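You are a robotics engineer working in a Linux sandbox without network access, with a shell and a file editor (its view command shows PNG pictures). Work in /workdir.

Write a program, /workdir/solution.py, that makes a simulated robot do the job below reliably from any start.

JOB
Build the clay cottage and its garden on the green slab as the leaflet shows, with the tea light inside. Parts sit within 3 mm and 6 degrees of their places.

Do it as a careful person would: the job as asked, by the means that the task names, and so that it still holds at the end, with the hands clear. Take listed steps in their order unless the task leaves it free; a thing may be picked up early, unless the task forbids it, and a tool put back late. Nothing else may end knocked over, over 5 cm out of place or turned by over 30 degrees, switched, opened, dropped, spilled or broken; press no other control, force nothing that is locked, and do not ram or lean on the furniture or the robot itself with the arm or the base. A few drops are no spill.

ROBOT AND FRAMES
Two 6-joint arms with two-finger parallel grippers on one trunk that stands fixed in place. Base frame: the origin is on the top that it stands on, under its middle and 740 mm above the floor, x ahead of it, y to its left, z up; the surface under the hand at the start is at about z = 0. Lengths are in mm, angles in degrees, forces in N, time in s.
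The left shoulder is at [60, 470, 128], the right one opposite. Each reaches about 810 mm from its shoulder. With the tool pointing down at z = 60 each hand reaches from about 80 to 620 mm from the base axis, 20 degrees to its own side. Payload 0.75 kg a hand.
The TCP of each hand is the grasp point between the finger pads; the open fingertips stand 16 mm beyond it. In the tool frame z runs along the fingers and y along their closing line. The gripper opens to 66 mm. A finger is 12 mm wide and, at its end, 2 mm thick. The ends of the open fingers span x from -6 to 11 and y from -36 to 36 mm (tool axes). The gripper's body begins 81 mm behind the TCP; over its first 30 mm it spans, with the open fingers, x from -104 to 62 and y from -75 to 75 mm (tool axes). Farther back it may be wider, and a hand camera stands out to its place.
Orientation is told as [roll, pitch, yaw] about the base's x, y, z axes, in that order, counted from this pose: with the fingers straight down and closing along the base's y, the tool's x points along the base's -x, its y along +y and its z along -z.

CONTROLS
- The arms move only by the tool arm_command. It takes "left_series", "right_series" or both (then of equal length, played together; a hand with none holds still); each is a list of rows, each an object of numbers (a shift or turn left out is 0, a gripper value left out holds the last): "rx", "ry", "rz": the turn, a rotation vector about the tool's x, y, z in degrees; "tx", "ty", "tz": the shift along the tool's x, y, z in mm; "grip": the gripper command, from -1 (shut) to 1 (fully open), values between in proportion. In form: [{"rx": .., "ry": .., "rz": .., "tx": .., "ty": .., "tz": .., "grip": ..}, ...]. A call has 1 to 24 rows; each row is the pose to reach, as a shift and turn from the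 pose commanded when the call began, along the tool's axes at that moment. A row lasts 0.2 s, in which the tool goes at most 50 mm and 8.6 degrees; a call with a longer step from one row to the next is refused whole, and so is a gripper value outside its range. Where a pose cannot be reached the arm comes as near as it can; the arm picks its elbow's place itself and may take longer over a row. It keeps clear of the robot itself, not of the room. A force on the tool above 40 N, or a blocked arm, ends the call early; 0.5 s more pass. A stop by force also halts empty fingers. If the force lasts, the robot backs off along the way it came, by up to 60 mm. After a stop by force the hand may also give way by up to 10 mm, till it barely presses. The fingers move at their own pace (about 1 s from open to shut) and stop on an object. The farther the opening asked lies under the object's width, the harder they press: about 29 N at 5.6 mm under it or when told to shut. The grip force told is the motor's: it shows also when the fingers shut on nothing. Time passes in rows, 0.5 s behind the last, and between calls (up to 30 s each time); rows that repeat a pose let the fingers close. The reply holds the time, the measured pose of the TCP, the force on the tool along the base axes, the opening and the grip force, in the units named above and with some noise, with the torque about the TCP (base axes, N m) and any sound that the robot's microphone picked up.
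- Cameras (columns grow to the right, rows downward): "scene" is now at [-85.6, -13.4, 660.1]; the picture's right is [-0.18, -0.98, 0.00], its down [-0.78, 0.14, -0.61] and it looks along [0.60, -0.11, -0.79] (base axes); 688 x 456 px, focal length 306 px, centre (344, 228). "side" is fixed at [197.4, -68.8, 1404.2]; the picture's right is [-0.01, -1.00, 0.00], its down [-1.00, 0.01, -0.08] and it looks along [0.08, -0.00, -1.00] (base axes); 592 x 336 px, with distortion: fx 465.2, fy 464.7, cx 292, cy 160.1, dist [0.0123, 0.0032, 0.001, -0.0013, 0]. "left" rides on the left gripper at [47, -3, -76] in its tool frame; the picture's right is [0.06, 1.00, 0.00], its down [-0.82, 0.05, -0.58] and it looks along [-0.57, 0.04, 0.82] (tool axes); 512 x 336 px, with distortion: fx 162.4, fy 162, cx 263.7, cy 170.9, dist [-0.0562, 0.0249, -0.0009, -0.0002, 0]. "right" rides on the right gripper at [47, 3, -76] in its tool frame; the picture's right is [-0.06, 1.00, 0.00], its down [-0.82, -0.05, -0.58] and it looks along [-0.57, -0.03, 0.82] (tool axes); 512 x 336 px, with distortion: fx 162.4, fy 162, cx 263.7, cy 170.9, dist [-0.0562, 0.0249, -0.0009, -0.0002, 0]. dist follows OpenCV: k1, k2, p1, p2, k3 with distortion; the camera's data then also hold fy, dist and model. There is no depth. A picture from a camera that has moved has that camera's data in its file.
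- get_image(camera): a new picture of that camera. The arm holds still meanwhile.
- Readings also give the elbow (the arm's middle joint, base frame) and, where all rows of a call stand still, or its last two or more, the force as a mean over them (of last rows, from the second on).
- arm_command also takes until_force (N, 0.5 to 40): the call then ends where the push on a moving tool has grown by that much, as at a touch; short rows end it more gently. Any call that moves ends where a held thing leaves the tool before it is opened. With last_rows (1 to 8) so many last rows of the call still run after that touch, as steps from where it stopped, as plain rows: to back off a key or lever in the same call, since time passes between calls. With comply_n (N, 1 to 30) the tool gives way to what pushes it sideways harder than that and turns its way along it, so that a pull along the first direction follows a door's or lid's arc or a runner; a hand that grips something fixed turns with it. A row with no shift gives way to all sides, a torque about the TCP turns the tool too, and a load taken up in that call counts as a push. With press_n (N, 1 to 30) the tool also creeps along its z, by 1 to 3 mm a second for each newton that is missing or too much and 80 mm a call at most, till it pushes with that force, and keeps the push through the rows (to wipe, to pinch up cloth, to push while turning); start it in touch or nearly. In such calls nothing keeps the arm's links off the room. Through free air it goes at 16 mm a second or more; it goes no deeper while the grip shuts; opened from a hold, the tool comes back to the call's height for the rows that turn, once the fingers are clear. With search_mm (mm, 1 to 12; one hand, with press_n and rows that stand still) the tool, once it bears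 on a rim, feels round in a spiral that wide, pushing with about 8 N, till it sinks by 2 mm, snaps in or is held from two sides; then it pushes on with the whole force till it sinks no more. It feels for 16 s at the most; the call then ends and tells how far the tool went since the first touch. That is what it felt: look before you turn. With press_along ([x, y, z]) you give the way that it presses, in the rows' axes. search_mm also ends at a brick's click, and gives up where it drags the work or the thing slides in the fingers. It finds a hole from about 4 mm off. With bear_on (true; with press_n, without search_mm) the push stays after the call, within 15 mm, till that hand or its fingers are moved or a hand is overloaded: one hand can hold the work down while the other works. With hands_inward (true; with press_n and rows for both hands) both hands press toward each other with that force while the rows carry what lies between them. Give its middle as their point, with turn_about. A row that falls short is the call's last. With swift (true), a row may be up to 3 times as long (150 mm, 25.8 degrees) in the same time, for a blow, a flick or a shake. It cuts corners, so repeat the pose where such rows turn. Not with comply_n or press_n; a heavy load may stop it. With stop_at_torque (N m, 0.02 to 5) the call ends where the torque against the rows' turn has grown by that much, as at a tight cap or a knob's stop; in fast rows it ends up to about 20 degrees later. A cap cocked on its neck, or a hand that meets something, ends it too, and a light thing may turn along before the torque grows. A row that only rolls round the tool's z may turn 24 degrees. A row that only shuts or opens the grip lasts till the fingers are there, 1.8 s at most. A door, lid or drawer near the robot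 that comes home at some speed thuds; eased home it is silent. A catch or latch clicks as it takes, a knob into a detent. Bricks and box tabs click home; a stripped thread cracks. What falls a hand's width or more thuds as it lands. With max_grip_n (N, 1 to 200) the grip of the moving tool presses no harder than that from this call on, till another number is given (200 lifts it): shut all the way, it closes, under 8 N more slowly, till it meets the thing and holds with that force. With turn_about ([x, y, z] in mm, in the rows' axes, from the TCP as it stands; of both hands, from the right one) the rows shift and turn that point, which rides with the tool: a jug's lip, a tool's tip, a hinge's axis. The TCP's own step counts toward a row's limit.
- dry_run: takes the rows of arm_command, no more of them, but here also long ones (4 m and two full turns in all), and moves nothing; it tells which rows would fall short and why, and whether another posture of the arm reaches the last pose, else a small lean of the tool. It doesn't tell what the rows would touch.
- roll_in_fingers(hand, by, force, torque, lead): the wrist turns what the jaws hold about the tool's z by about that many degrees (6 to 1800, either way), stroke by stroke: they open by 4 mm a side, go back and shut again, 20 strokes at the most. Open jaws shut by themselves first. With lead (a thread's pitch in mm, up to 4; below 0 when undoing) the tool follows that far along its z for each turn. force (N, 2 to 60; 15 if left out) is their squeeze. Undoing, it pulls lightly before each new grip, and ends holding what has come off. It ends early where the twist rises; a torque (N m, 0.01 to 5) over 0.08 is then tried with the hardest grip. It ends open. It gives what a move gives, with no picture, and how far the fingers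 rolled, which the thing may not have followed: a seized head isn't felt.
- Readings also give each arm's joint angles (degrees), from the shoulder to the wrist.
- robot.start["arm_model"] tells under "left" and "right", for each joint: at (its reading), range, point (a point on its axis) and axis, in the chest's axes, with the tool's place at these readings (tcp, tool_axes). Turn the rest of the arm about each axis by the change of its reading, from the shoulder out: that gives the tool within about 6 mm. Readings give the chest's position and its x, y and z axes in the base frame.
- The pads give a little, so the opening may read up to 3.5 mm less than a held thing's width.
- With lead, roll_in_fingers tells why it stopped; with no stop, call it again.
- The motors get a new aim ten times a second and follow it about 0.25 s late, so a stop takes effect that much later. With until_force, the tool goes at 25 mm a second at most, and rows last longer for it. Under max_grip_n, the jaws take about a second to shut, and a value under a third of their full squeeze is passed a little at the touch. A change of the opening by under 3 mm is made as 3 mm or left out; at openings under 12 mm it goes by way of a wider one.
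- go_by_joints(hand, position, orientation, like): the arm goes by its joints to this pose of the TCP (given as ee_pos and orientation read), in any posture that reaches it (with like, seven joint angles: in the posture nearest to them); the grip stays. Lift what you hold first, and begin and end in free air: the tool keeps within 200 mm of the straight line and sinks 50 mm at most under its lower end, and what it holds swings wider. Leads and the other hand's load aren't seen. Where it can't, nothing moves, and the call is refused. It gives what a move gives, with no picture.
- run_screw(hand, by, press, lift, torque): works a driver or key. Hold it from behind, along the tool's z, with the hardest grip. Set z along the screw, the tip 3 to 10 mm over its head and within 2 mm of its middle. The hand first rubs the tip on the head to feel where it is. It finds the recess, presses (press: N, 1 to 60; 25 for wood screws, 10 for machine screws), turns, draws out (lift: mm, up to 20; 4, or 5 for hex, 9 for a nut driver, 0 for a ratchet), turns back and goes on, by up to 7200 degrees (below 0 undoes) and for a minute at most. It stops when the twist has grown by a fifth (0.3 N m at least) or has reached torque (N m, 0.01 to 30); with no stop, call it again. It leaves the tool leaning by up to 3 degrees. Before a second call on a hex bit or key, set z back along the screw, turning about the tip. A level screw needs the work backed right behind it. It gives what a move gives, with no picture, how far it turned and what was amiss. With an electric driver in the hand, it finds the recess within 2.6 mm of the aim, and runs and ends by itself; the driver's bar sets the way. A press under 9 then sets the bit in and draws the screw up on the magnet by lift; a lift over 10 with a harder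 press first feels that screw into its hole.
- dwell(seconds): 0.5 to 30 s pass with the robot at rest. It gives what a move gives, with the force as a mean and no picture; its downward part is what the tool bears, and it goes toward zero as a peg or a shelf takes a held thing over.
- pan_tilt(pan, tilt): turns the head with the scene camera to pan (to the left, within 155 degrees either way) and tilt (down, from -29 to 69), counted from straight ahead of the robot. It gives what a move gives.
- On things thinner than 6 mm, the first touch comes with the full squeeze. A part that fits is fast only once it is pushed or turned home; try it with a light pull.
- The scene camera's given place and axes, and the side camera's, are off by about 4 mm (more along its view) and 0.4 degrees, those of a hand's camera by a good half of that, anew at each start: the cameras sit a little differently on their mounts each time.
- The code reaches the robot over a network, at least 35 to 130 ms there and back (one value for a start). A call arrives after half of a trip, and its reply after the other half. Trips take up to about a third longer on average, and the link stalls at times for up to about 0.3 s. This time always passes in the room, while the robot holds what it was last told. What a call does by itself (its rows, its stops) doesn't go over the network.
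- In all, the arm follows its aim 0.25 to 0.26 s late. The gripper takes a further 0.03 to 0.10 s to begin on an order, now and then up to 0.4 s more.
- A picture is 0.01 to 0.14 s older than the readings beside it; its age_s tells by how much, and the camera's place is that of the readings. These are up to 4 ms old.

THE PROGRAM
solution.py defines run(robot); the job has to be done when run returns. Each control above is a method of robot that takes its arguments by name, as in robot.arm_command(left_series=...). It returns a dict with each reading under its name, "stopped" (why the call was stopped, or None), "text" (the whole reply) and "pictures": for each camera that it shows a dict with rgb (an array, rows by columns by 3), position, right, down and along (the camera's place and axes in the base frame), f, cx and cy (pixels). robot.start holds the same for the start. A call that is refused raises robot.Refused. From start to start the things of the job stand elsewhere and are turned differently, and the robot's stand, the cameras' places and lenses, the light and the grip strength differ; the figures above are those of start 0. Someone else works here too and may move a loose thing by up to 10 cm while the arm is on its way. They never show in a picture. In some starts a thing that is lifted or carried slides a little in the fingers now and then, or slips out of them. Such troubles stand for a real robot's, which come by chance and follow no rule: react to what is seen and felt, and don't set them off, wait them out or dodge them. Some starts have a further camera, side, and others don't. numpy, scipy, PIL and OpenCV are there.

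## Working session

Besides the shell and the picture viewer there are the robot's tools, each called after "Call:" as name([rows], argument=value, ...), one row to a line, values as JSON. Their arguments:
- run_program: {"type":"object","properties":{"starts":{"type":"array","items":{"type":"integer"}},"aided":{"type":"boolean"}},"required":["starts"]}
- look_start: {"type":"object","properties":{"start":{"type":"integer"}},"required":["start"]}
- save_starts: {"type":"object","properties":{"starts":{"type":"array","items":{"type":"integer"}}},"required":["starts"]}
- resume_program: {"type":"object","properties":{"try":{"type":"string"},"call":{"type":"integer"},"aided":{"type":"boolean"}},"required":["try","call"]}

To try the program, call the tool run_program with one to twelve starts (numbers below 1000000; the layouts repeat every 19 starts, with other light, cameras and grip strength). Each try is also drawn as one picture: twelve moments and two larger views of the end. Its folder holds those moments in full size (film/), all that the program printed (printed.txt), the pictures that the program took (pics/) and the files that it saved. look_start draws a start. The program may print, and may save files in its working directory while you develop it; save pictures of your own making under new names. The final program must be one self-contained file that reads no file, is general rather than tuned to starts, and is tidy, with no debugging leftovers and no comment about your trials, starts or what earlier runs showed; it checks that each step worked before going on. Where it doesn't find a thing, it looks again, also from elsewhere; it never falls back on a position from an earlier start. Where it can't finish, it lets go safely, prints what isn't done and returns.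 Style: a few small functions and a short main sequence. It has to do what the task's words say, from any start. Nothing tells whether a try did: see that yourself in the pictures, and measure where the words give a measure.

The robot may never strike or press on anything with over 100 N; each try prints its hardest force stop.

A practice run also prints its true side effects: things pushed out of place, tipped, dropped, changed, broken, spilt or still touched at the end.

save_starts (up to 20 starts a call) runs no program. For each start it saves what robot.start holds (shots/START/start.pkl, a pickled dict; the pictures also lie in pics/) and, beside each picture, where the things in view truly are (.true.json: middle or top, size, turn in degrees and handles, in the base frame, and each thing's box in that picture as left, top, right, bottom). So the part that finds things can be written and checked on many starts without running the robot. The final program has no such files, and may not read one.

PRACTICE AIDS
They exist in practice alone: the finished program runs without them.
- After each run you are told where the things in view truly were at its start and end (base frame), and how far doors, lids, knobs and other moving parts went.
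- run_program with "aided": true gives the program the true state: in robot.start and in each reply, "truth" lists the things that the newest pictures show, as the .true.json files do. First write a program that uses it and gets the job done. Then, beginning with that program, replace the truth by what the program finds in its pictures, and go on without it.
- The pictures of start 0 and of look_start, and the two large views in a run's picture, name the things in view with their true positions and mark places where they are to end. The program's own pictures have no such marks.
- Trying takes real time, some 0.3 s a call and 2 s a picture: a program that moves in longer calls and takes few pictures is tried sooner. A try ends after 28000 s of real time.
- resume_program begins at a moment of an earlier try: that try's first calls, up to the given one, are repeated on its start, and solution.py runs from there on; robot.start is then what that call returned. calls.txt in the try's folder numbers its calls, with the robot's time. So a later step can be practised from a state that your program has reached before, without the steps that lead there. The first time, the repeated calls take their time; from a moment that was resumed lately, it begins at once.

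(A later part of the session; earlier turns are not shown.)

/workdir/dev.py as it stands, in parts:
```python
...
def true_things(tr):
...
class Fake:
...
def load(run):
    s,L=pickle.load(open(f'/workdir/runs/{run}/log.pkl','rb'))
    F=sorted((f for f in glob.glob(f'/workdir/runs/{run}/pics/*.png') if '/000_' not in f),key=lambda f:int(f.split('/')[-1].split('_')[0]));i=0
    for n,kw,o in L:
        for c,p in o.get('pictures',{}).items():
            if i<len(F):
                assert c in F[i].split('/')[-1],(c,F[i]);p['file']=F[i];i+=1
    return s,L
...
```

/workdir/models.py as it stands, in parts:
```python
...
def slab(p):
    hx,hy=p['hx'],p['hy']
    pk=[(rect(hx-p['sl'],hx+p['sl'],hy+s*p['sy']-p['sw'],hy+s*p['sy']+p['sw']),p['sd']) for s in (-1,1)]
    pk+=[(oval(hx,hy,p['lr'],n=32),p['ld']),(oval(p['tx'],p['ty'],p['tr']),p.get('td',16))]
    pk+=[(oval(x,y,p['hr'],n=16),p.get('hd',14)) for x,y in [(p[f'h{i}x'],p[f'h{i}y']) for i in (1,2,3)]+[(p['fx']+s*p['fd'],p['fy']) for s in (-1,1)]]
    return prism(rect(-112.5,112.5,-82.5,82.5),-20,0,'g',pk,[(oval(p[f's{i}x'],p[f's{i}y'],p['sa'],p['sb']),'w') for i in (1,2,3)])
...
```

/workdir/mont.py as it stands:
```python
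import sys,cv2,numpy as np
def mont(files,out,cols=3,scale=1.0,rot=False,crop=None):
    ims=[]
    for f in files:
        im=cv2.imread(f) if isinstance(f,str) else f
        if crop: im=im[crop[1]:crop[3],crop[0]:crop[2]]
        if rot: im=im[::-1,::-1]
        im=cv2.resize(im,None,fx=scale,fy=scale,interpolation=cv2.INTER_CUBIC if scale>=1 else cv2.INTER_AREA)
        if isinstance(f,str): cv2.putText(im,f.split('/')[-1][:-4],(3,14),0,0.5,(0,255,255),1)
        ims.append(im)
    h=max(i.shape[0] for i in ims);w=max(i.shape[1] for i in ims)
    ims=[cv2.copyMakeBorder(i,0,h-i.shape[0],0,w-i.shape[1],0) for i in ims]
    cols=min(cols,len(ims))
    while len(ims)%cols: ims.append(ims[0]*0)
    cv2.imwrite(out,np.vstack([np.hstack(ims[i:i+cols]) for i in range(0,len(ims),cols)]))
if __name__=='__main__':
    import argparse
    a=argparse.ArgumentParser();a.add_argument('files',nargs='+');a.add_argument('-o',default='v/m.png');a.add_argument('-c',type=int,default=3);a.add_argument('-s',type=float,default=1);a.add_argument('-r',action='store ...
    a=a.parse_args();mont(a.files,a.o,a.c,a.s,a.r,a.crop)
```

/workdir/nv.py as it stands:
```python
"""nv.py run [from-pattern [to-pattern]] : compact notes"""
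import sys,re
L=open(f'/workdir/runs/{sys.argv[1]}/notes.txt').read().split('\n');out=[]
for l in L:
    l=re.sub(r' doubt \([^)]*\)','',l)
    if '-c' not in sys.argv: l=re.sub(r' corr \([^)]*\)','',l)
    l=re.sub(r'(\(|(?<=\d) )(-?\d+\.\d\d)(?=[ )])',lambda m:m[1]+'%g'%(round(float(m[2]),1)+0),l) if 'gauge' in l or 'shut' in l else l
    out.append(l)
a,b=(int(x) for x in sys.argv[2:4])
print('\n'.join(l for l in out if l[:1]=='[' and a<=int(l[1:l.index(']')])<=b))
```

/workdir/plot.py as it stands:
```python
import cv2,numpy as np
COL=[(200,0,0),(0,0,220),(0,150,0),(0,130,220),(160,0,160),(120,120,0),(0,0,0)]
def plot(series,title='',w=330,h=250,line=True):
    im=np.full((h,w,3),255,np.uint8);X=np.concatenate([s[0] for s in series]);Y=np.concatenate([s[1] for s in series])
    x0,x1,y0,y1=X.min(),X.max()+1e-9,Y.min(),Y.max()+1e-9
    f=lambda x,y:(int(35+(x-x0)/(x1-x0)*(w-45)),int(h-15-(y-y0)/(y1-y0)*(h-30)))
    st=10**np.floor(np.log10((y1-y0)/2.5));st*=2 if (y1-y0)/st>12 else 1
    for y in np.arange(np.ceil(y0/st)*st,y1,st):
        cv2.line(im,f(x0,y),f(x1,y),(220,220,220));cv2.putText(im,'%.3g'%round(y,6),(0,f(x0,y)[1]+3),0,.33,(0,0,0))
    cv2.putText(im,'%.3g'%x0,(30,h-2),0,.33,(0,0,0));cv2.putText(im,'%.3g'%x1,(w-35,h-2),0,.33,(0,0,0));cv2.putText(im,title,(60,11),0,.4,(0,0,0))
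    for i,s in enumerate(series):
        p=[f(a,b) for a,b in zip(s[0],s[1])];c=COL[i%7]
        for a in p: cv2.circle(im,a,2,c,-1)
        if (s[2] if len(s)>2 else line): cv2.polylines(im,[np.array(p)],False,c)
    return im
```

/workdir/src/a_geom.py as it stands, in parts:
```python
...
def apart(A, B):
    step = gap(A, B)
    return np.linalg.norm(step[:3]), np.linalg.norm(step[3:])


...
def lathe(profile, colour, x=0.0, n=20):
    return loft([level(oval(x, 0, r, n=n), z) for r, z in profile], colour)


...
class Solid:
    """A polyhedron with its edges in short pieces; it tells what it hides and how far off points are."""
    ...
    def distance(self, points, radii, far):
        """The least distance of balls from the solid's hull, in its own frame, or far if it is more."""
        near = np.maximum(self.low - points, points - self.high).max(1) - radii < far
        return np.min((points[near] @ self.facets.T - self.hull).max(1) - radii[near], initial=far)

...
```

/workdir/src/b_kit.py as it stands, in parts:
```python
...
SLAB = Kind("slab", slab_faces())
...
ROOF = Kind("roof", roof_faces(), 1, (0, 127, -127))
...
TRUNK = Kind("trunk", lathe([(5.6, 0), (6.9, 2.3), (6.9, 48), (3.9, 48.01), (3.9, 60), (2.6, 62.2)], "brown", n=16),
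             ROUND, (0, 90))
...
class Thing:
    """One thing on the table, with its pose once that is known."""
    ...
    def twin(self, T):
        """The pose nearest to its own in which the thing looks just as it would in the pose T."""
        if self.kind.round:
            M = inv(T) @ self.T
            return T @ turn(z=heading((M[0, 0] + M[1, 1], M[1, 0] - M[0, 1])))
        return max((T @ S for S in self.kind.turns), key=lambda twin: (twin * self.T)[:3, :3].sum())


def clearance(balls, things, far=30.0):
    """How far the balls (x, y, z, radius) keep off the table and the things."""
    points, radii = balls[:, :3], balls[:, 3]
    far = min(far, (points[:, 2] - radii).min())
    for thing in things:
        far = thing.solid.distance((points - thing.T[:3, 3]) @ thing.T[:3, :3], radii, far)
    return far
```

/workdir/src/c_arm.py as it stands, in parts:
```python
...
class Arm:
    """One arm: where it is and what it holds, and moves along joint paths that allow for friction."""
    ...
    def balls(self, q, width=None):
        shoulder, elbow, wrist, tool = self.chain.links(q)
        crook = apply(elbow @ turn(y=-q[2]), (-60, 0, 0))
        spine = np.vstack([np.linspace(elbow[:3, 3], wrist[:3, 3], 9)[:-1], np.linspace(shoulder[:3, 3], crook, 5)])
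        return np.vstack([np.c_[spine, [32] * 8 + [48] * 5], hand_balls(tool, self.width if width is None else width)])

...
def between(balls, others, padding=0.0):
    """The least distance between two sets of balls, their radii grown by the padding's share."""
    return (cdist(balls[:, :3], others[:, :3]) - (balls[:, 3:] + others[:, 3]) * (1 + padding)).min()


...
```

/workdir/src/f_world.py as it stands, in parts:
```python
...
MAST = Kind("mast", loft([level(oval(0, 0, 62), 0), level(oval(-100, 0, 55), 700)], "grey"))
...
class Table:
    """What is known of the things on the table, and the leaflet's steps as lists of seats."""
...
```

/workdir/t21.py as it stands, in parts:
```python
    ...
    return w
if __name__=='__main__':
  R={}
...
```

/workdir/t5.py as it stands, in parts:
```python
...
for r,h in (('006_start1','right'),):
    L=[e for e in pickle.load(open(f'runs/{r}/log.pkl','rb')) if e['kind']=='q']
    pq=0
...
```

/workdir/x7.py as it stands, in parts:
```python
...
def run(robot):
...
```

View /workdir/v/m.png

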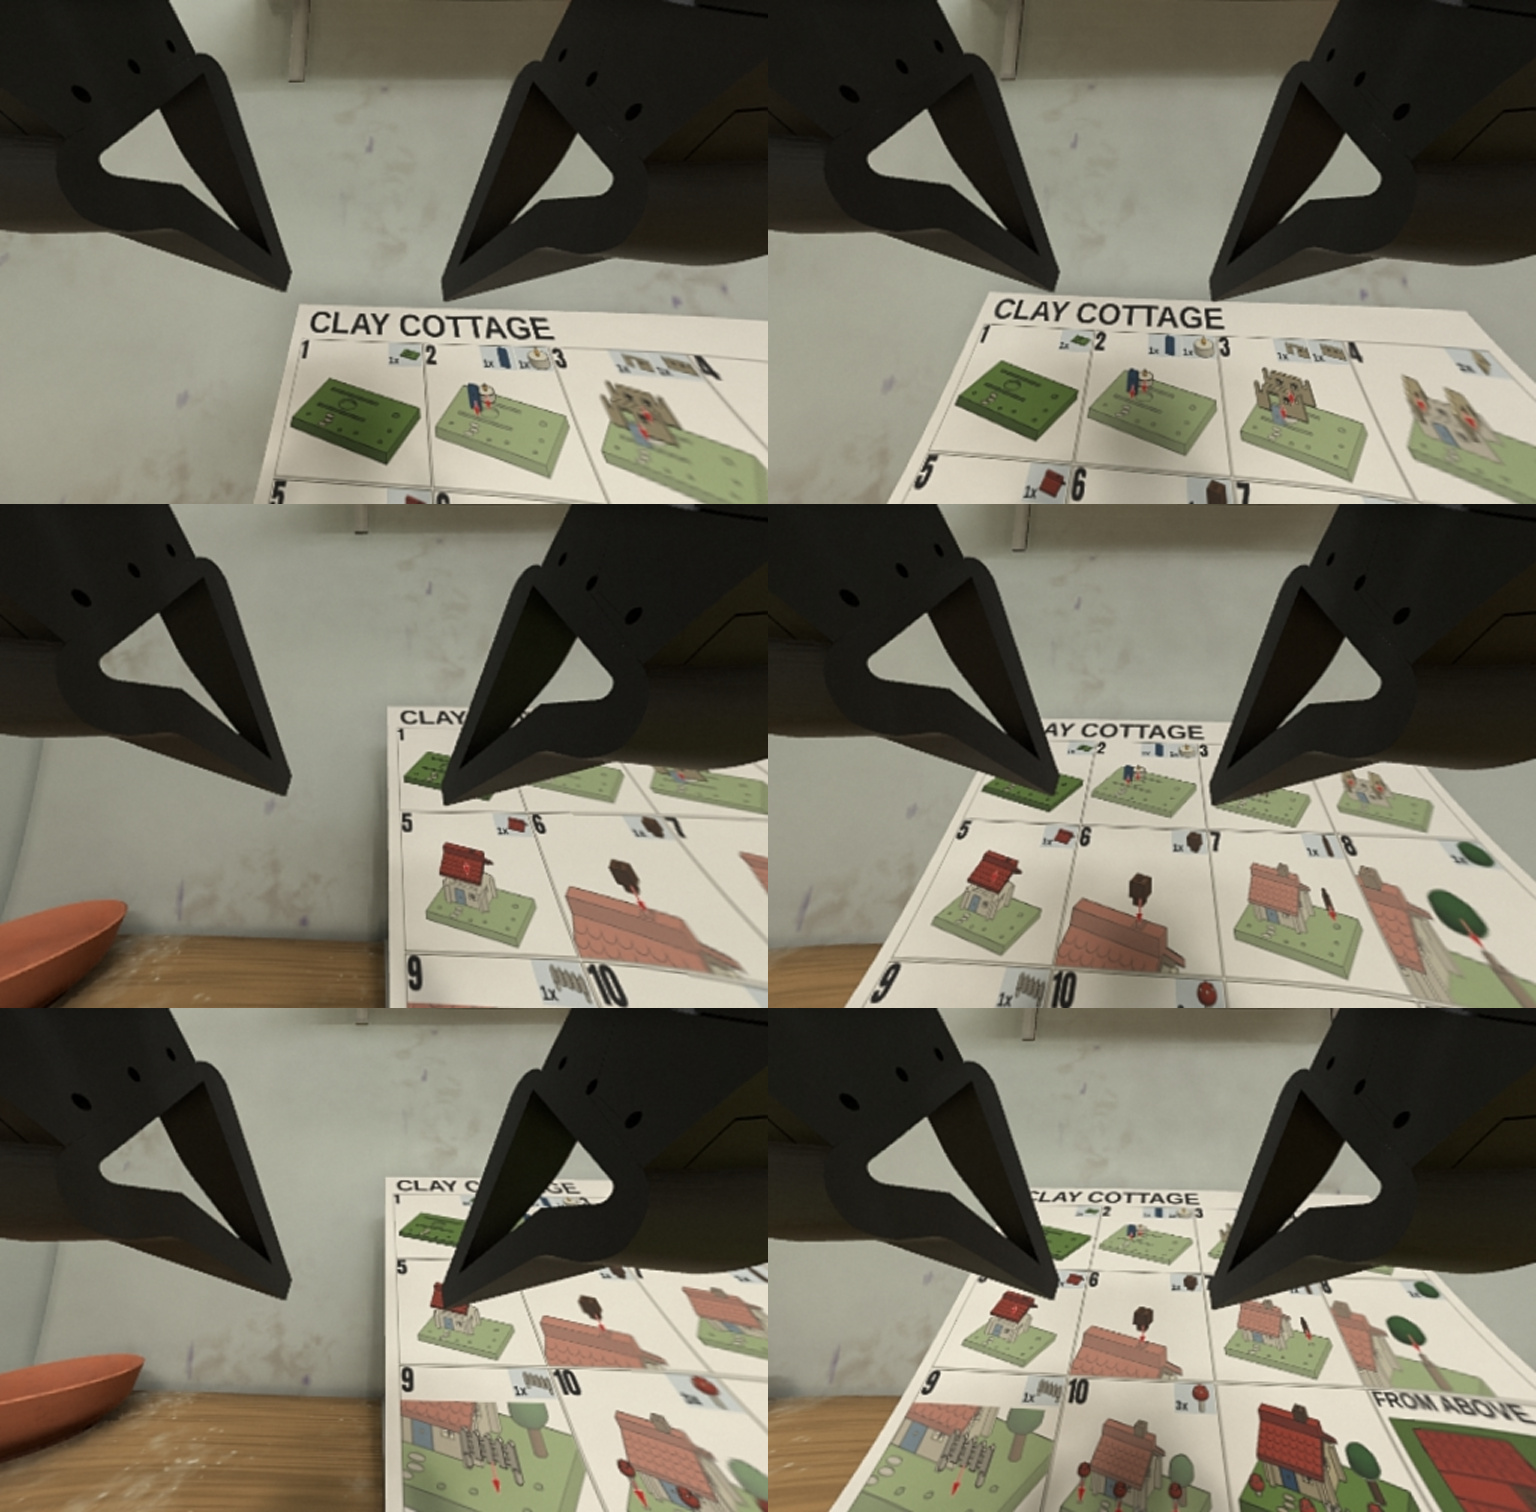

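```bash
cd /workdir && for r in 013_start6 013_start7; do tail -1 runs/$r/notes.txt; done; python nv.py 013_start7 70 420 | cut -c1-210
```

```text
[1092] real 3074.31 cpu 175.59 arm_command (640 2346.8) go_by_joints (32 29) pan_tilt (1 1.2) get_image (338 409) dwell (81 105.6)
[988] real 2997.23 cpu 162.90 arm_command (569 2268.2) go_by_joints (32 36.6) pan_tilt (1 1.5) get_image (306 407.1) dwell (80 113.3)
[75] cal (0.3 0.2 0.1 -1.7 -1.6 1.4 -4.1 5.6 0.6 -0.1 -0.2 0.1 4.9 -1 -5.6 0 -0.1 0) (0.19 0.3 0.28 0.05 0.06 0.03) (362.9 -351.4 27) #1
[77] spot back wall (479.8 233.6 46) 0.00 0.70
[77] spot doorway wall (424.3 233.6 46) 0.00 0.67
[77] spot gable (369.1 233.4 57.5) 0.00 0.68
[77] spot gable (314 233.4 57.5) 0.00 0.65
[77] spot door (259.1 233.6 42.2) 0.00 0.69
[77] spot roof (458.4 -207.1 41) 0.00 0.82
[77] spot trunk (445.2 -379.7 44) 0.00 0.70
[77] spot fence (383.7 -353 36) 0.00 0.56
[77] spot crown (342.8 -195.9 30) 0.00 0.90
[77] spot tea light (232.8 13 26) 0.00 0.78
[77] spot chimney (531.8 -363.8 25) 0.00 0.63
[77] spot toadstool (326.8 -350.8 33.5) 0.00 0.67
[77] spot toadstool (167.4 -315.6 17.7) 135.00 0.64
[77] spot toadstool (201.9 -165.2 9.1) 71.00 0.77 #2
[78] refresh sl89 ra89 bl91 ba70 do66 ga68 ga64 do70 ro81 tr68 fe56 cr90 te77 ch63 to68 to63 to75 #3
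[78] ==== FILL tea light
[85] locate tea light (210.9 -2.6 -4) 95.59 0.21 from (232.8 13 26) #4
[85] TROUBLE the tea light is not where it was seen
[89] refresh sl90 ra89 bl91 ba70 do65 ga67 ga64 do69 ro81 tr67 fe56 cr89 te14 ch62 to67 to63 to75
[89] spot tea light (265.8 81.1 26) 0.00 0.76 #5
[89] ==== FILL tea light
[96] locate tea light (265.5 80.7 26.2) 1.08 0.58 from (265.8 81.1 26) #6
[96] route left 0 (0 0 13) seat
[100] recheck (0.5 0.7 2.1 0.3 -0.2 -0.8) 0.73 #7
[103] at grasp (-0.18 -0.38 0.85 0.01 0.05 0.13)
[104] shut 36.90 (-0.1 -0.2 1.1 -0.1 0.1 0.1)
[116] gauge slip (-1.8 -0.1 3.6 -0.1 -1.5 0) merit 0.49 off (0.6 -0.5 23.8 -0.7 -1.1 0) #8
[125] over gate 6 (0.2 -1.6 13.9)
[127] gauge slip (1.1 0 -2.2 0.1 1.2 0.9) merit 0.55 off (-1.3 -2.1 16.1 -0.5 1.4 0) #9
[128] peck (-0.2 -0.5 5.8)
[130] gauge slip (-0.3 0.1 0.4 -0.1 -0.6 0.8) merit 0.70 off (-0.2 -0.7 5.1 -0.1 -0.2 0) #10
[131] wiggle (0.1 -0.3 4.4)
[133] gauge slip (0 -0.2 0.2 0.3 -0.3 0.4) merit 0.72 off (-0.1 -0.6 3.7 -0.3 -0.1 0) #11
[136] over gate 6 (0.4 0.1 10.1)
[137] peck (0.4 -0.2 3.8)
[139] gauge slip (-0.1 0 -0.1 0.1 -0.3 0.1) merit 0.70 off (0 -0.5 3.6 -0.1 -0.4 0) #12
[140] wiggle (0.4 0 2.1)
[142] gauge slip (-0.1 0.1 -0.1 -0.4 -0.3 0.3) merit 0.71 off (0.1 -0.5 1.9 0.7 -0.4 0) #13
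[143] down (0.21 0.01 0.88)
[145] gauge slip (-0.1 -0.2 0 0.4 -0.2 1.4) merit 0.70 off (0 -0.7 0.7 -0.3 -0.3 0) #14
[149] inspect 0.78 (0.4 -0.6 0.7 -0.6 -2.4 0) #15
[156] refresh sl89 ra89 bl91 ba69 do65 ga67 ga64 do69 ro81 tr69 fe56 cr90 te85 ch62 to67 to63 to75 #16
[156] ==== FILL door
[163] locate door (259.2 233.4 42.3) 0.87 0.61 from (259.1 233.6 42.2) #17
[163] route left 15 (0 0 41) seat
[168] recheck (-0.1 0.22 0.17 0.04 -0.3 0.33) 0.57 #18
[171] at grasp (0.72 -0.66 0.01 -0.25 -0.12 -0.23)
[172] shut 6.80 (1.7 -0.9 1.2 0 0.3 -0.4)
[184] gauge slip (-1.1 0.2 -0.2 -0.3 -0.2 -0.8) merit 0.45 off (-0.5 0.2 23.6 -0.4 0 0.7) #19
[187] over gate 14 (0 -0.6 17.4)
[189] gauge slip (1.1 -0.1 -0.7 -0.2 0 -0.2) merit 0.55 off (-1 0 17.4 -0.2 0.1 0.4) #20
[190] peck (-0.3 -0.2 9.6)
[192] gauge slip (-0.5 -0.7 0.4 1 -0.5 0.5) merit 0.63 off (0.6 -0.3 9.1 -1 -0.5 -0.6) #21
[197] over gate 4 (-1.1 -0.6 7.1)
[199] gauge slip (-0.4 -0.4 0.2 0.6 -0.8 -0.7) merit 0.59 off (-0.6 -0.3 6.7 -0.9 -0.6 0.7) #22
[200] peck (0.7 -1.4 -0.8)
[202] gauge slip (0.5 0.6 -0.5 -0.8 0.7 0) merit 0.63 off (0 0.1 -0.6 0.4 0.6 0.3) #23
[203] down (0.37 -0.49 -0.85)
[205] gauge slip (-0.1 -0.4 0.3 0.7 -0.1 0.5) merit 0.51 off (0.8 -0.2 -1.5 -0.5 -0.1 -0.6) #24
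[209] inspect 0.61 (0.4 -0.2 -1.8 -0.5 -0.4 -0.5) #25
[216] refresh sl89 ra89 bl91 ba69 do65 ga67 ga64 do76 ro81 tr67 fe55 cr89 te84 ch62 to68 to63 to76 #26
[216] ==== FILL back wall
[224] locate back wall (479.5 233.2 46) 0.93 0.63 from (479.8 233.6 46) #27
[224] route left 30 (0 0 47) seat
[229] recheck (-0.55 0.48 0.35 0.03 0.37 0.16) 0.85 #28
[232] at grasp (-0.28 0.3 -0.07 -0.04 -0.18 -0.2)
[233] shut 7.40 (0.3 0 1.3 -0.1 0 -0.1)
[244] gauge slip (-0.8 0 0.7 0.2 -0.6 0.3) merit 0.46 off (2 -0.2 26.9 -0.1 -0.6 0) #29
[253] over gate 10 (0.3 -0.3 11.9)
[255] gauge slip (0.6 -0.1 -0.7 0 0.4 -0.2) merit 0.50 off (-0.4 0.4 12.3 0 0.3 0.3) #30
[256] peck (0.5 -0.1 8.7)
[258] gauge slip (0 -0.1 0.3 0 0 0.1) merit 0.51 off (0.7 0.4 8.2 0.3 -0.2 0.2) #31
[259] wiggle (-0.3 -0.2 7.2)
[261] gauge slip (0 0 -0.2 0 0 -0.1) merit 0.49 off (-0.3 0.2 7.2 0 -0.2 0.2) #32
[262] down (-0.2 -0.5 1.4)
[264] gauge slip (0 0 0.1 0 0 0.1) merit 0.48 off (0.4 0.3 1.5 0.2 -0.3 0.1) #33
[265] down (0.37 -0.37 0.67)
[267] gauge slip (0 0 0.1 0 0 0.1) merit 0.49 off (0.5 0.3 0.2 0.3 -0.3 0.1) #34
[271] inspect 0.57 (0.2 0.5 -1.1 0.2 0.1 -0.2) #35
[278] refresh sl89 ra90 bl91 ba61 do71 ga67 ga65 do75 ro81 tr68 fe55 cr90 te79 ch65 to67 to64 to74 #36
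[278] ==== FILL doorway wall
[284] locate doorway wall (424.3 233.1 46.2) 0.39 0.39 from (424.3 233.6 46) #37
[284] route left 15 (9 0 51) seat
[288] recheck (-0.04 -0.09 -0.33 -0.03 0.26 0.13) 0.89 #38
[295] at grasp (1.4 0.3 0.1 -0.1 0 -0.4)
[296] shut 7.40 (1.1 0.4 -0.2 -0.1 -0.1 -0.3)
[310] gauge slip (0.2 -1.2 2.2 0.8 -1 0.4) merit 0.53 off (1.1 -1.7 67.5 -0.6 -1.3 -0.6) #39
[317] over gate 51 (-0.6 -0.2 54.3)
[319] gauge slip (-0.5 0.2 -0.9 0.1 -0.4 -0.1) merit 0.53 off (-0.3 0.8 55.1 -0.2 -0.4 0.1) #40
[320] peck (0 0.2 45.1)
[322] gauge slip (-0.3 0.1 0.6 -0.2 -0.8 0) merit 0.51 off (0.5 0.9 44.3 0.4 -0.7 0) #41
[325] over gate 10 (-0.5 -0.3 14.5)
[327] gauge slip (1.7 1.1 2.4 -1 1.4 0) merit 0.73 off (-1.4 1 11.4 1.1 1.5 0.3) #42
[328] peck (0.4 -0.1 4.5)
[330] gauge slip (0 -0.7 0 0.6 0 -0.1) merit 0.76 off (0.3 -0.3 4.1 -0.7 0.2 -0.3) #43
[331] down (0.2 -0.2 -1.1)
[333] gauge slip (0 -0.1 -0.3 0.1 0.3 0) merit 0.75 off (0.2 0.1 -0.9 0.1 0.1 0.3) #44
[337] inspect 0.73 (0.27 0.48 -0.66 0.8 0.11 0.13) #45
[344] refresh sl91 ra92 bl91 ba60 do70 ga70 ga64 do60 ro81 tr69 fe56 cr89 te59 ch64 to67 to63 to75 #46
[344] ==== FILL gable
[351] locate gable (369.2 233.2 57.4) 0.05 0.44 from (369.1 233.4 57.5) #47
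[351] route left 30 (0 0 66) seat
[355] recheck (-0.31 0 0.35 0.02 0.17 0.09) 0.73 #48
[358] at grasp (-0.17 0.23 0.16 0.04 0.02 0.54)
[359] shut 7.00 (-0.2 0.1 0.7 0.1 0 0.5)
[369] gauge slip (0.9 -0.1 0.3 -0.1 0.4 0.2) merit 0.67 off (-0.8 0.5 65.6 0.2 0.8 0) #49
[376] over gate 52 (0.1 -0.1 59.1)
[378] gauge slip (0.2 0.4 -0.6 -0.3 0.3 0) merit 0.66 off (0.3 0.2 59 -0.1 0.2 0.2) #50
[379] peck (0.6 1.2 45.1)
[381] gauge slip (-0.4 -0.3 0 0.3 -0.3 0) merit 0.65 off (1.6 1 44.9 -0.1 -0.4 0.2) #51
[384] over gate 21 (-0.6 0.2 25.5)
[386] gauge slip (0 0 -0.1 0 0 0.1) merit 0.64 off (-0.2 0.1 24.8 0 0 -0.1) #52
[387] peck (-1.3 -0.4 16.8)
[389] gauge slip (0.1 -0.2 0 0.2 0.1 -0.1) merit 0.62 off (-0.5 -0.6 16.4 -0.2 0.3 -0.3) #53
[390] down (-0.8 -0.56 0.12)
[392] gauge slip (-1.1 -0.2 -0.6 0.2 -1 0) merit 0.60 off (0.3 -1.3 0.9 -0.2 -0.9 0) #54
[396] inspect 0.63 (-0.28 -0.78 -0.24 0.21 0 0.22) #55
[403] refresh sl91 ra93 bl91 ba59 do71 ga60 ga63 do60 ro81 tr68 fe56 cr90 te58 ch65 to67 to64 to75 #56
[403] ==== FILL gable
[410] locate gable (314 233.4 57.7) 0.26 0.48 from (314 233.4 57.5) #57
[410] route left 15 (0 0 66) seat
[415] recheck (0.15 -0.4 -0.23 -0.18 -0.1 -0.12) 0.77 #58
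[418] at grasp (-0.15 -0.14 0.8 -0.06 0.16 -0.07)
[419] shut 7.00 (0.1 -0.5 1.3 -0.1 0.4 -0.1)
```

```bash
cd /workdir && ls runs/013_start7 runs/013_start7/film; cat runs/013_start7/printed.txt; ls runs/013_start7/pics | tail -5; ls *.py; cat t17.py t24.py; python nv.py 013_start7 420 1000 | grep -v "gauge slip" | cut -c1-170
```

```text
runs/013_start7:
calls.txt
film
film.png
log.pkl
notes.txt
pics
printed.txt
snap.pkl
solution.py

runs/013_start7/film:
00_0s.png
01_83s.png
02_148s.png
03_267s.png
04_401s.png
05_619s.png
06_739s.png
07_955s.png
08_1132s.png
09_1471s.png
10_1648s.png
11_1775s.png
Trying again: the tea light is not where it was seen.
Trying again: the crown doesn't go in.
988_scene.png
991_right.json
991_right.png
995_right.json
995_right.png
dev.py
fitlib.py
harness.py
mock.py
models.py
mont.py
nv.py
plot.py
rep.py
sh.py
solution.py
t1.py
t10.py
t11.py
t12.py
t13.py
t14.py
t15.py
t16.py
t17.py
t18.py
t19.py
t2.py
t20.py
t21.py
t22.py
t23.py
t24.py
t25.py
t26.py
t3.py
t4.py
t5.py
t6.py
t7.py
t8.py
t9.py
t_rect.py
x1.py
x2.py
x3.py
x4.py
x5.py
x6.py
x7.py
xlib.py
# route planning on true layouts
from dev import *
for n in sys.argv[1:]:
    t0=time.time();B=Builder(Fake(n));W=B.table;th=shot_truth(n)
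    for t in W.stands+[W.board]+W.parts:
        u=[u for u in th if u.kind is t.kind]
        if u:
            u=u[0];th.remove(u);t.T=u.T
            if u.tilt>10:
                t.T=shift(*u.middle)@turn(z=heading(u.T[:,0]))@turn(x=u.tilt)@shift(*-u.solid.middle)
    out=[]
    for step in W.steps:
        src=W.rack if step[0].kind in RACK_LOAD else W.block
        for seat in sorted(step,key=lambda s:-apart(s.T,src.T)[0]):
            P=[p for p in W.loose() if p.kind is seat.kind]
            if all(p.T is None for p in P): p=P[0];out.append(seat.kind.name[:2]+':?')
            else:
                p=min([p for p in P if p.T is not None],key=lambda p:apart(p.T,seat.T)[0]);t1=time.time()
                try: L=route(W,B.arms,p,seat);s=''.join(l.arm.name[0]+'%d'%round(lean(l.grasp.T@DOWN)*np.sign(-l.grasp.T[2,0]))+('@%d'%round(x) if abs(x:=apply(l.grasp.T,FINGERTIP)[0])>10 else '')+('' if l.seat is seat else '_' if l.seat else '>') for l in L)
                except Trouble: s='XXXX'
                out.append(seat.kind.name[:2]+':'+s+('(%.0fs)'%(time.time()-t1) if time.time()-t1>8 else ''))
            p.T=seat.T;W.built[seat]=p
    print(n,' '.join(out),'%.0fs'%(time.time()-t0))
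from dev import *
import re,collections
A={h:Arm(Fake(0),h) for h in('left','right')};D=[];C=collections.Counter()
for n in (0,1,5,13):
    for h,qs,t in pickle.load(open(f'runs/014_start{n}/dry.pkl','rb')):
        C[re.sub(r'[0-9.]+(, [0-9]+)*','N',t)[:150]]+=1
        m=re.search(r'\(row (\d+): the arm would meet the robot',t)
        first=re.search(r'rows? (\d+)',t)
        k=int(first[1])-1 if first else len(qs)
        D+=[(h,q,0) for q in qs[:k]]
        if m and int(m[1])-1==k: D.append((h,qs[k],1))
for k,v in C.most_common(8): print(v,k)
pickle.dump(D,open('v/dry.pkl','wb'));print(len(D),sum(d[2] for d in D))
[440] over gate 52 (-0.4 -0.9 56.1)
[443] peck (0.1 -0.4 47.9)
[448] over gate 21 (-0.2 1.3 24.7)
[451] peck (0 0.2 16.4)
[454] down (0.81 -0.82 0.05)
[460] inspect 0.70 (1 -0.4 -0.2 0.2 -0.2 -0.1) #65
[467] refresh sl91 ra92 bl91 ba55 do67 ga60 ga67 do61 ro81 tr70 fe55 cr89 te49 ch64 to68 to64 to75 #66
[467] ==== FILL roof
[474] locate roof (458.3 -207.3 41.2) 0.11 0.58 from (458.4 -207.1 41) #67
[474] route right 45 (0 0 53) seat
[480] recheck (-0.09 -0.72 0.09 0.06 0.13 0.03) 0.61 #68
[483] at grasp (-0.09 0.15 -0.57 0.11 0 0.3)
[484] shut 21.70 (0.1 -0.2 -0.3 0.2 0 0)
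[499] over gate 40 (-0.6 -0.8 43)
[502] peck (0.4 -0.5 36.4)
[505] down (0 1.2 3.7)
[508] down (0.8 1.3 1.5)
[514] inspect 0.60 (1.6 0.4 -4 -0.2 0 -0.5) #74
[514] NOT IN SEAT
[520] refresh sl91 ra92 bl92 ba47 do30 ga52 ga56 do42 ro77 tr68 fe56 cr89 te45 ch64 to68 to63 to76 #75
[520] ==== FILL chimney
[527] locate chimney (532 -364.3 24.7) 0.52 0.47 from (531.8 -363.8 25) #76
[527] route right 30 (0 0 22) seat
[531] recheck (0 0.02 -0.32 0.57 0.18 -0.33) 0.58 #77
[535] at grasp (-0.06 0.5 0.26 -0.08 0.05 -0.03)
[536] shut 19.40 (0.1 0.3 2.5 -0.2 -0.1 0)
[551] over gate 13 (-0.2 0.2 16)
[554] peck (0 0.9 12.3)
[557] wiggle (0 0.6 10.2)
[560] down (0.9 0.6 2.6)
[563] down (0.4 1.2 2.6)
[566] down (2.8 1.1 2.7)
[572] inspect 0.37 (3.1 -0.6 -0.8 -0.8 0.5 -1) #85
[572] NOT IN SEAT
[579] refresh sl89 ra92 bl92 ba48 do32 ga41 ga54 do40 ro78 tr71 fe56 cr90 te45 ch31 to67 to64 to76 #86
[579] ==== FILL trunk
[586] locate trunk (448 -381.7 43.6) 0.25 0.55 from (445.2 -379.7 44) #87
[586] route right 15 (0 0 37) seat
[590] recheck (0.08 -0.53 0.39 -0.47 -0.22 -0.7) 0.65 #88
[593] at grasp (-0.33 0.33 0.07 -0.18 -0.17 -0.23)
[594] shut 12.50 (-0.1 0.1 0.9 -0.1 -0.2 0.1)
[610] over gate 14 (-0.1 0.7 17.8)
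[613] peck (1.7 0.6 8.3)
[616] down (2.6 0.4 0.2)
[622] inspect 0.30 (-0.04 0.13 -0.32 -0.19 0.32 0) #93
[622] NOT IN SEAT
[628] refresh sl91 ra92 bl90 ba48 do32 ga48 ga57 do42 ro75 tr30 fe56 cr90 te45 ch30 to74 to63 to76 #94
[628] ==== FILL crown
[635] locate crown (343.2 -196.2 30) 3.28 0.45 from (342.8 -195.9 30) #95
[635] route right 15 (0 0 19) seat
[640] recheck (0.5 0 0 0.2 -1.1 0.2) 0.85 #96
[643] at grasp (0.13 0.45 0.02 0.22 0.06 0.14)
[644] shut 46.40 (-0.4 0.5 0.8 0.3 -0.2 -0.1)
[660] over gate 14 (0.2 0 17.7)
[663] peck (1 -0.5 14.2)
[666] wiggle (1.8 -0.4 14.6)
[671] over gate 14 (0.3 0.4 17.4)
[672] peck (2.1 1.1 14.6)
[675] wiggle (1.1 -0.8 15)
[680] over gate 14 (0.2 0.1 18.1)
[681] peck (2.2 0.9 14.1)
[684] wiggle (1.5 0.6 14.3)
[692] over gate 14 (0.4 -1.3 18.7)
[693] peck (2.8 -0.8 14.7)
[696] wiggle (1.5 -0.2 14.4)
[701] over gate 14 (0 -0.4 17.9)
[702] peck (0.6 -0.3 14.5)
[705] wiggle (0.1 -0.5 14.8)
[708] TROUBLE the crown doesn't go in
[712] ==== FILL crown
[712] route right 5 (1 0 17) seat
[727] over gate 14 (0.4 -0.5 16.6)
[730] peck (0.8 0.5 14.1)
[733] wiggle (-0.4 0.4 13.9)
[738] over gate 14 (0.6 0.1 17.8)
[739] peck (0.1 0.5 10.6)
[742] down (2.4 2.2 0.8)
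[748] inspect 0.57 (-1.6 -0.5 -0.8 -1 0.6 0) #115
[757] refresh sl87 ra92 bl90 ba50 do29 ga46 ga59 do41 ro71 tr36 fe54 cr69 te45 ch32 to74 to63 to75 #116
[757] ==== FILL fence
[764] locate fence (382.5 -352.3 35.9) 0.22 0.63 from (383.7 -353 36) #117
[764] route right 15 (0 0 30) seat
[770] recheck (-0.1 -0.14 0.15 -0.01 0.13 0.03) 0.74 #118
[777] at grasp (-0.1 -0.9 0.35 0.12 -0.28 0)
[778] shut 4.80 (0.1 -0.6 -0.1 0 -0.3 0)
[799] over gate 12 (0.2 -0.7 17.3)
[802] peck (2.2 -0.5 11.5)
[805] wiggle (0.4 0.9 8.9)
[808] down (1.7 0.8 1.4)
[814] inspect 0.69 (0.06 -0.23 -0.18 -0.32 0.61 -0.05) #124
[822] refresh sl91 ra92 bl91 ba49 do30 ga46 ga57 do44 ro74 tr36 fe57 cr66 te45 ch30 to69 to63 to75 #125
[822] ==== FILL toadstool
[829] locate toadstool (188.4 -158.9 18.1) 1.03 0.57 from (201.9 -165.2 9.1) #126
[829] route left 30 (0 0 26) seat
[834] recheck (-0.45 -0.39 -0.31 -0.37 0.1 0.05) 0.69 #127
[837] at grasp (-0.13 0.34 -0.26 0.16 0.15 0.18)
[838] shut 21.70 (-0.4 0.4 -0.1 0.2 0.1 0.2)
[854] over gate 12 (0.2 -0.2 14.8)
[857] peck (-0.9 -0.4 7.8)
[860] down (1.5 0 -0.8)
[866] inspect 0.74 (-0.3 -0.2 -1.3 -0.1 1.4 0) #132
[872] refresh sl91 ra92 bl91 ba48 do33 ga43 ga56 do48 ro72 tr36 fe57 cr64 te45 ch29 to68 to63 to63 #133
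[872] ==== FILL toadstool
[879] locate toadstool (327.5 -352 33.5) 2.15 0.72 from (326.8 -350.8 33.5) #134
[879] route right 30 (0 0 26) seat
[884] recheck (0.05 -0.03 -0.18 0.17 -0.3 0.04) 0.78 #135
[890] at grasp (-0.45 0.43 -0.67 -0.18 0.07 0.02)
[891] shut 21.70 (-0.3 0.6 -0.1 -0.1 0.1 0)
[909] over gate 12 (0.1 -0.2 17.5)
[912] peck (1 -0.4 11.4)
[915] wiggle (-0.4 -0.6 6.5)
[918] down (-0.5 0 1.7)
[924] inspect 0.49 (0.4 -0.2 -0.3 -0.2 -1.5 0) #141
[931] refresh sl90 ra92 bl90 ba50 do32 ga45 ga54 do47 ro72 tr36 fe58 cr63 te45 ch29 to59 to63 to66 #142
[931] ==== FILL toadstool
[938] locate toadstool (166.2 -313.3 18.4) 0.26 0.59 from (167.4 -315.6 17.7) #143
[938] route right 15 (0 0 26) seat
[944] recheck (-0.29 0.12 -0.25 0.27 0.1 -0.07) 0.67 #144
[947] at grasp (-0.53 -0.23 0.58 -0.12 0.06 -0.08)
[948] shut 21.90 (-0.7 0 1.4 -0.1 -0.1 -0.1)
[965] over gate 12 (0 -0.5 15.8)
[968] peck (0.4 -1 11.7)
[971] wiggle (0.4 -0.2 10.1)
[974] down (0.7 0.1 2.2)
[977] down (1.5 0.1 -1.1)
[983] inspect 0.63 (0.4 -0.2 -1.4 -0.2 1.5 0) #151
[988] real 2997.23 cpu 162.90 arm_command (569 2268.2) go_by_joints (32 36.6) pan_tilt (1 1.5) get_image (306 407.1) dwell (80 113.3)
```

```bash
cd /workdir && cat > t27.py <<'EOF'
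from dev import *
A={h:Arm(Fake(0),h) for h in('left','right')};D=pickle.load(open('v/dry.pkl','rb'))
for prof in ([(116, 0), (116, 92), (92, 115), (84, 190), (60, 260)],[(100,0),(111,25),(118,50),(116,88),(88,112),(70,190),(55,260)],[(100,0),(111,25),(118,50),(116,88),(55,260)]):
    F=Solid(lathe(prof,'grey'));R=[]
    for h,q,hit in D:
        a=A[h];b=a.balls(q,66);fa,ua,hand=np.split(b,(8,13))
        R.append((hit,F.distance(hand[:,:3]-a.nominal.stand[:3,3]*(1,1,0),hand[:,3],30),between(hand,ua)-30,between(hand[:1],fa)+20,clearance(b,[Thing(MAST,np.eye(4))])))
    R=np.array(R);m=R[:,1:].min(1)
    print('hit margins',np.sort(m[R[:,0]==1])[-12:],'free flagged',(R[R[:,0]==0,1]<0).sum(),(R[:,0]==0).sum())
EOF
python t27.py
cat > ev.py <<'EOF'
"""ev.py run..: end state against the seats (aided runs)"""
from dev import *
def evaluate(th):
    W=Table();W.slab.T=[t for t in th if t.kind is SLAB][0].T;out=[];th=list(th)
    for seat in sum(W.steps,[]):
        if seat.kind is ROOF: W.parts[5].T=seat.T
        if seat.kind is TRUNK: W.parts[6].T=seat.T
        c=[t for t in th if t.kind is seat.kind]
        if not c: out.append(seat.kind.name[:2]+':?');continue
        t=min(c,key=lambda t:apart(t.T,seat.T)[0]);d,a=apart(t.twin(seat.T),t.T);a=max(a,t.tilt)
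        if d<20: th.remove(t)
        out.append('%s:%.1f/%d%s'%(seat.kind.name[:2],d,a,'!!' if d>2.6 or a>5 else ''))
    return ' '.join(out)
if __name__=='__main__':
  for r in sys.argv[1:]:
    r=r.split('/')[-1];s,L=pickle.load(open(f'runs/{r}/log.pkl','rb'));last={};first=[t for t in s['truth'] if 'slab' in t['name']][0]
    for n,kw,o in L:
        now={}
        for t in o.get('truth') or []: now.setdefault(t['name'],[]).append(t)
        if n=='get_image':
            for k,v in now.items(): last[k]=v+[u for u in last.get(k,[]) if all(np.linalg.norm(np.subtract(u['centre'],w['centre']))>12 for w in v)][:(3 if 'toad' in k else 2 if 'gable' in k else 1)-len(v)]
    sl=[v[0] for k,v in last.items() if 'slab' in k][0]
    print(r,evaluate(true_things(sum(last.values(),[]))),'| slab moved',np.subtract(sl['centre'],first['centre'])[:2],sl['yaw']-first['yaw'],'calls',len(L))
EOF
python ev.py runs/013*
```

```text
hit margins [-7.39 -6.15 -6.07 -4.65 -4.58 -3.68 -3.55 -3.   -2.77 -2.04 -1.79  0.74] free flagged 649 6679
hit margins [-5.87 -5.83 -5.22 -5.1  -3.84 -3.56 -2.59 -2.42 -2.19 -1.74 -0.75 -0.59] free flagged 608 6679
hit margins [-5.87 -5.83 -5.22 -5.1  -3.84 -3.56 -2.59 -2.42 -2.19 -1.74 -0.75 -0.59] free flagged 608 6679
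013_start1 do:0.0/0 te:1.0/0 do:0.0/0 ba:0.0/0 ga:0.5/0 ga:1.1/0 ro:60.0/0!! ch:382.3/40!! tr:311.1/0!! cr:144.3/0!! fe:307.1/0!! to:151.1/0!! to:202.3/0!! to:287.1/0!! | slab moved [0. 0.] 0.0 calls 494
013_start5 do:0.0/1 te:0.1/0 do:65.0/0!! ba:210.3/0!! ga:158.2/89!! ga:243.8/89!! ro:259.6/0!! ch:387.5/34!! tr:311.1/0!! cr:144.3/0!! fe:307.1/0!! to:107.9/0!! to:167.8/0!! to:253.5/0!! | slab moved [0. 0.] 0.0 calls 270
013_start6 do:0.1/0 te:1.2/0 do:0.9/0 ba:1.0/0 ga:1.0/0 ga:1.2/0 ro:0.9/0 ch:1.4/0 tr:0.5/0 cr:0.7/0 fe:1.5/0 to:1.7/0 to:1.4/0 to:423.5/0!! | slab moved [0. 0.] 0.0 calls 1092
013_start7 do:0.4/0 te:0.6/0 do:1.0/0 ba:0.9/0 ga:1.9/0 ga:1.0/0 ro:0.6/0 ch:0.8/0 tr:0.6/0 cr:0.9/0 fe:0.9/0 to:0.9/0 to:0.8/0 to:0.8/0 | slab moved [0. 0.] 0.0 calls 988
```

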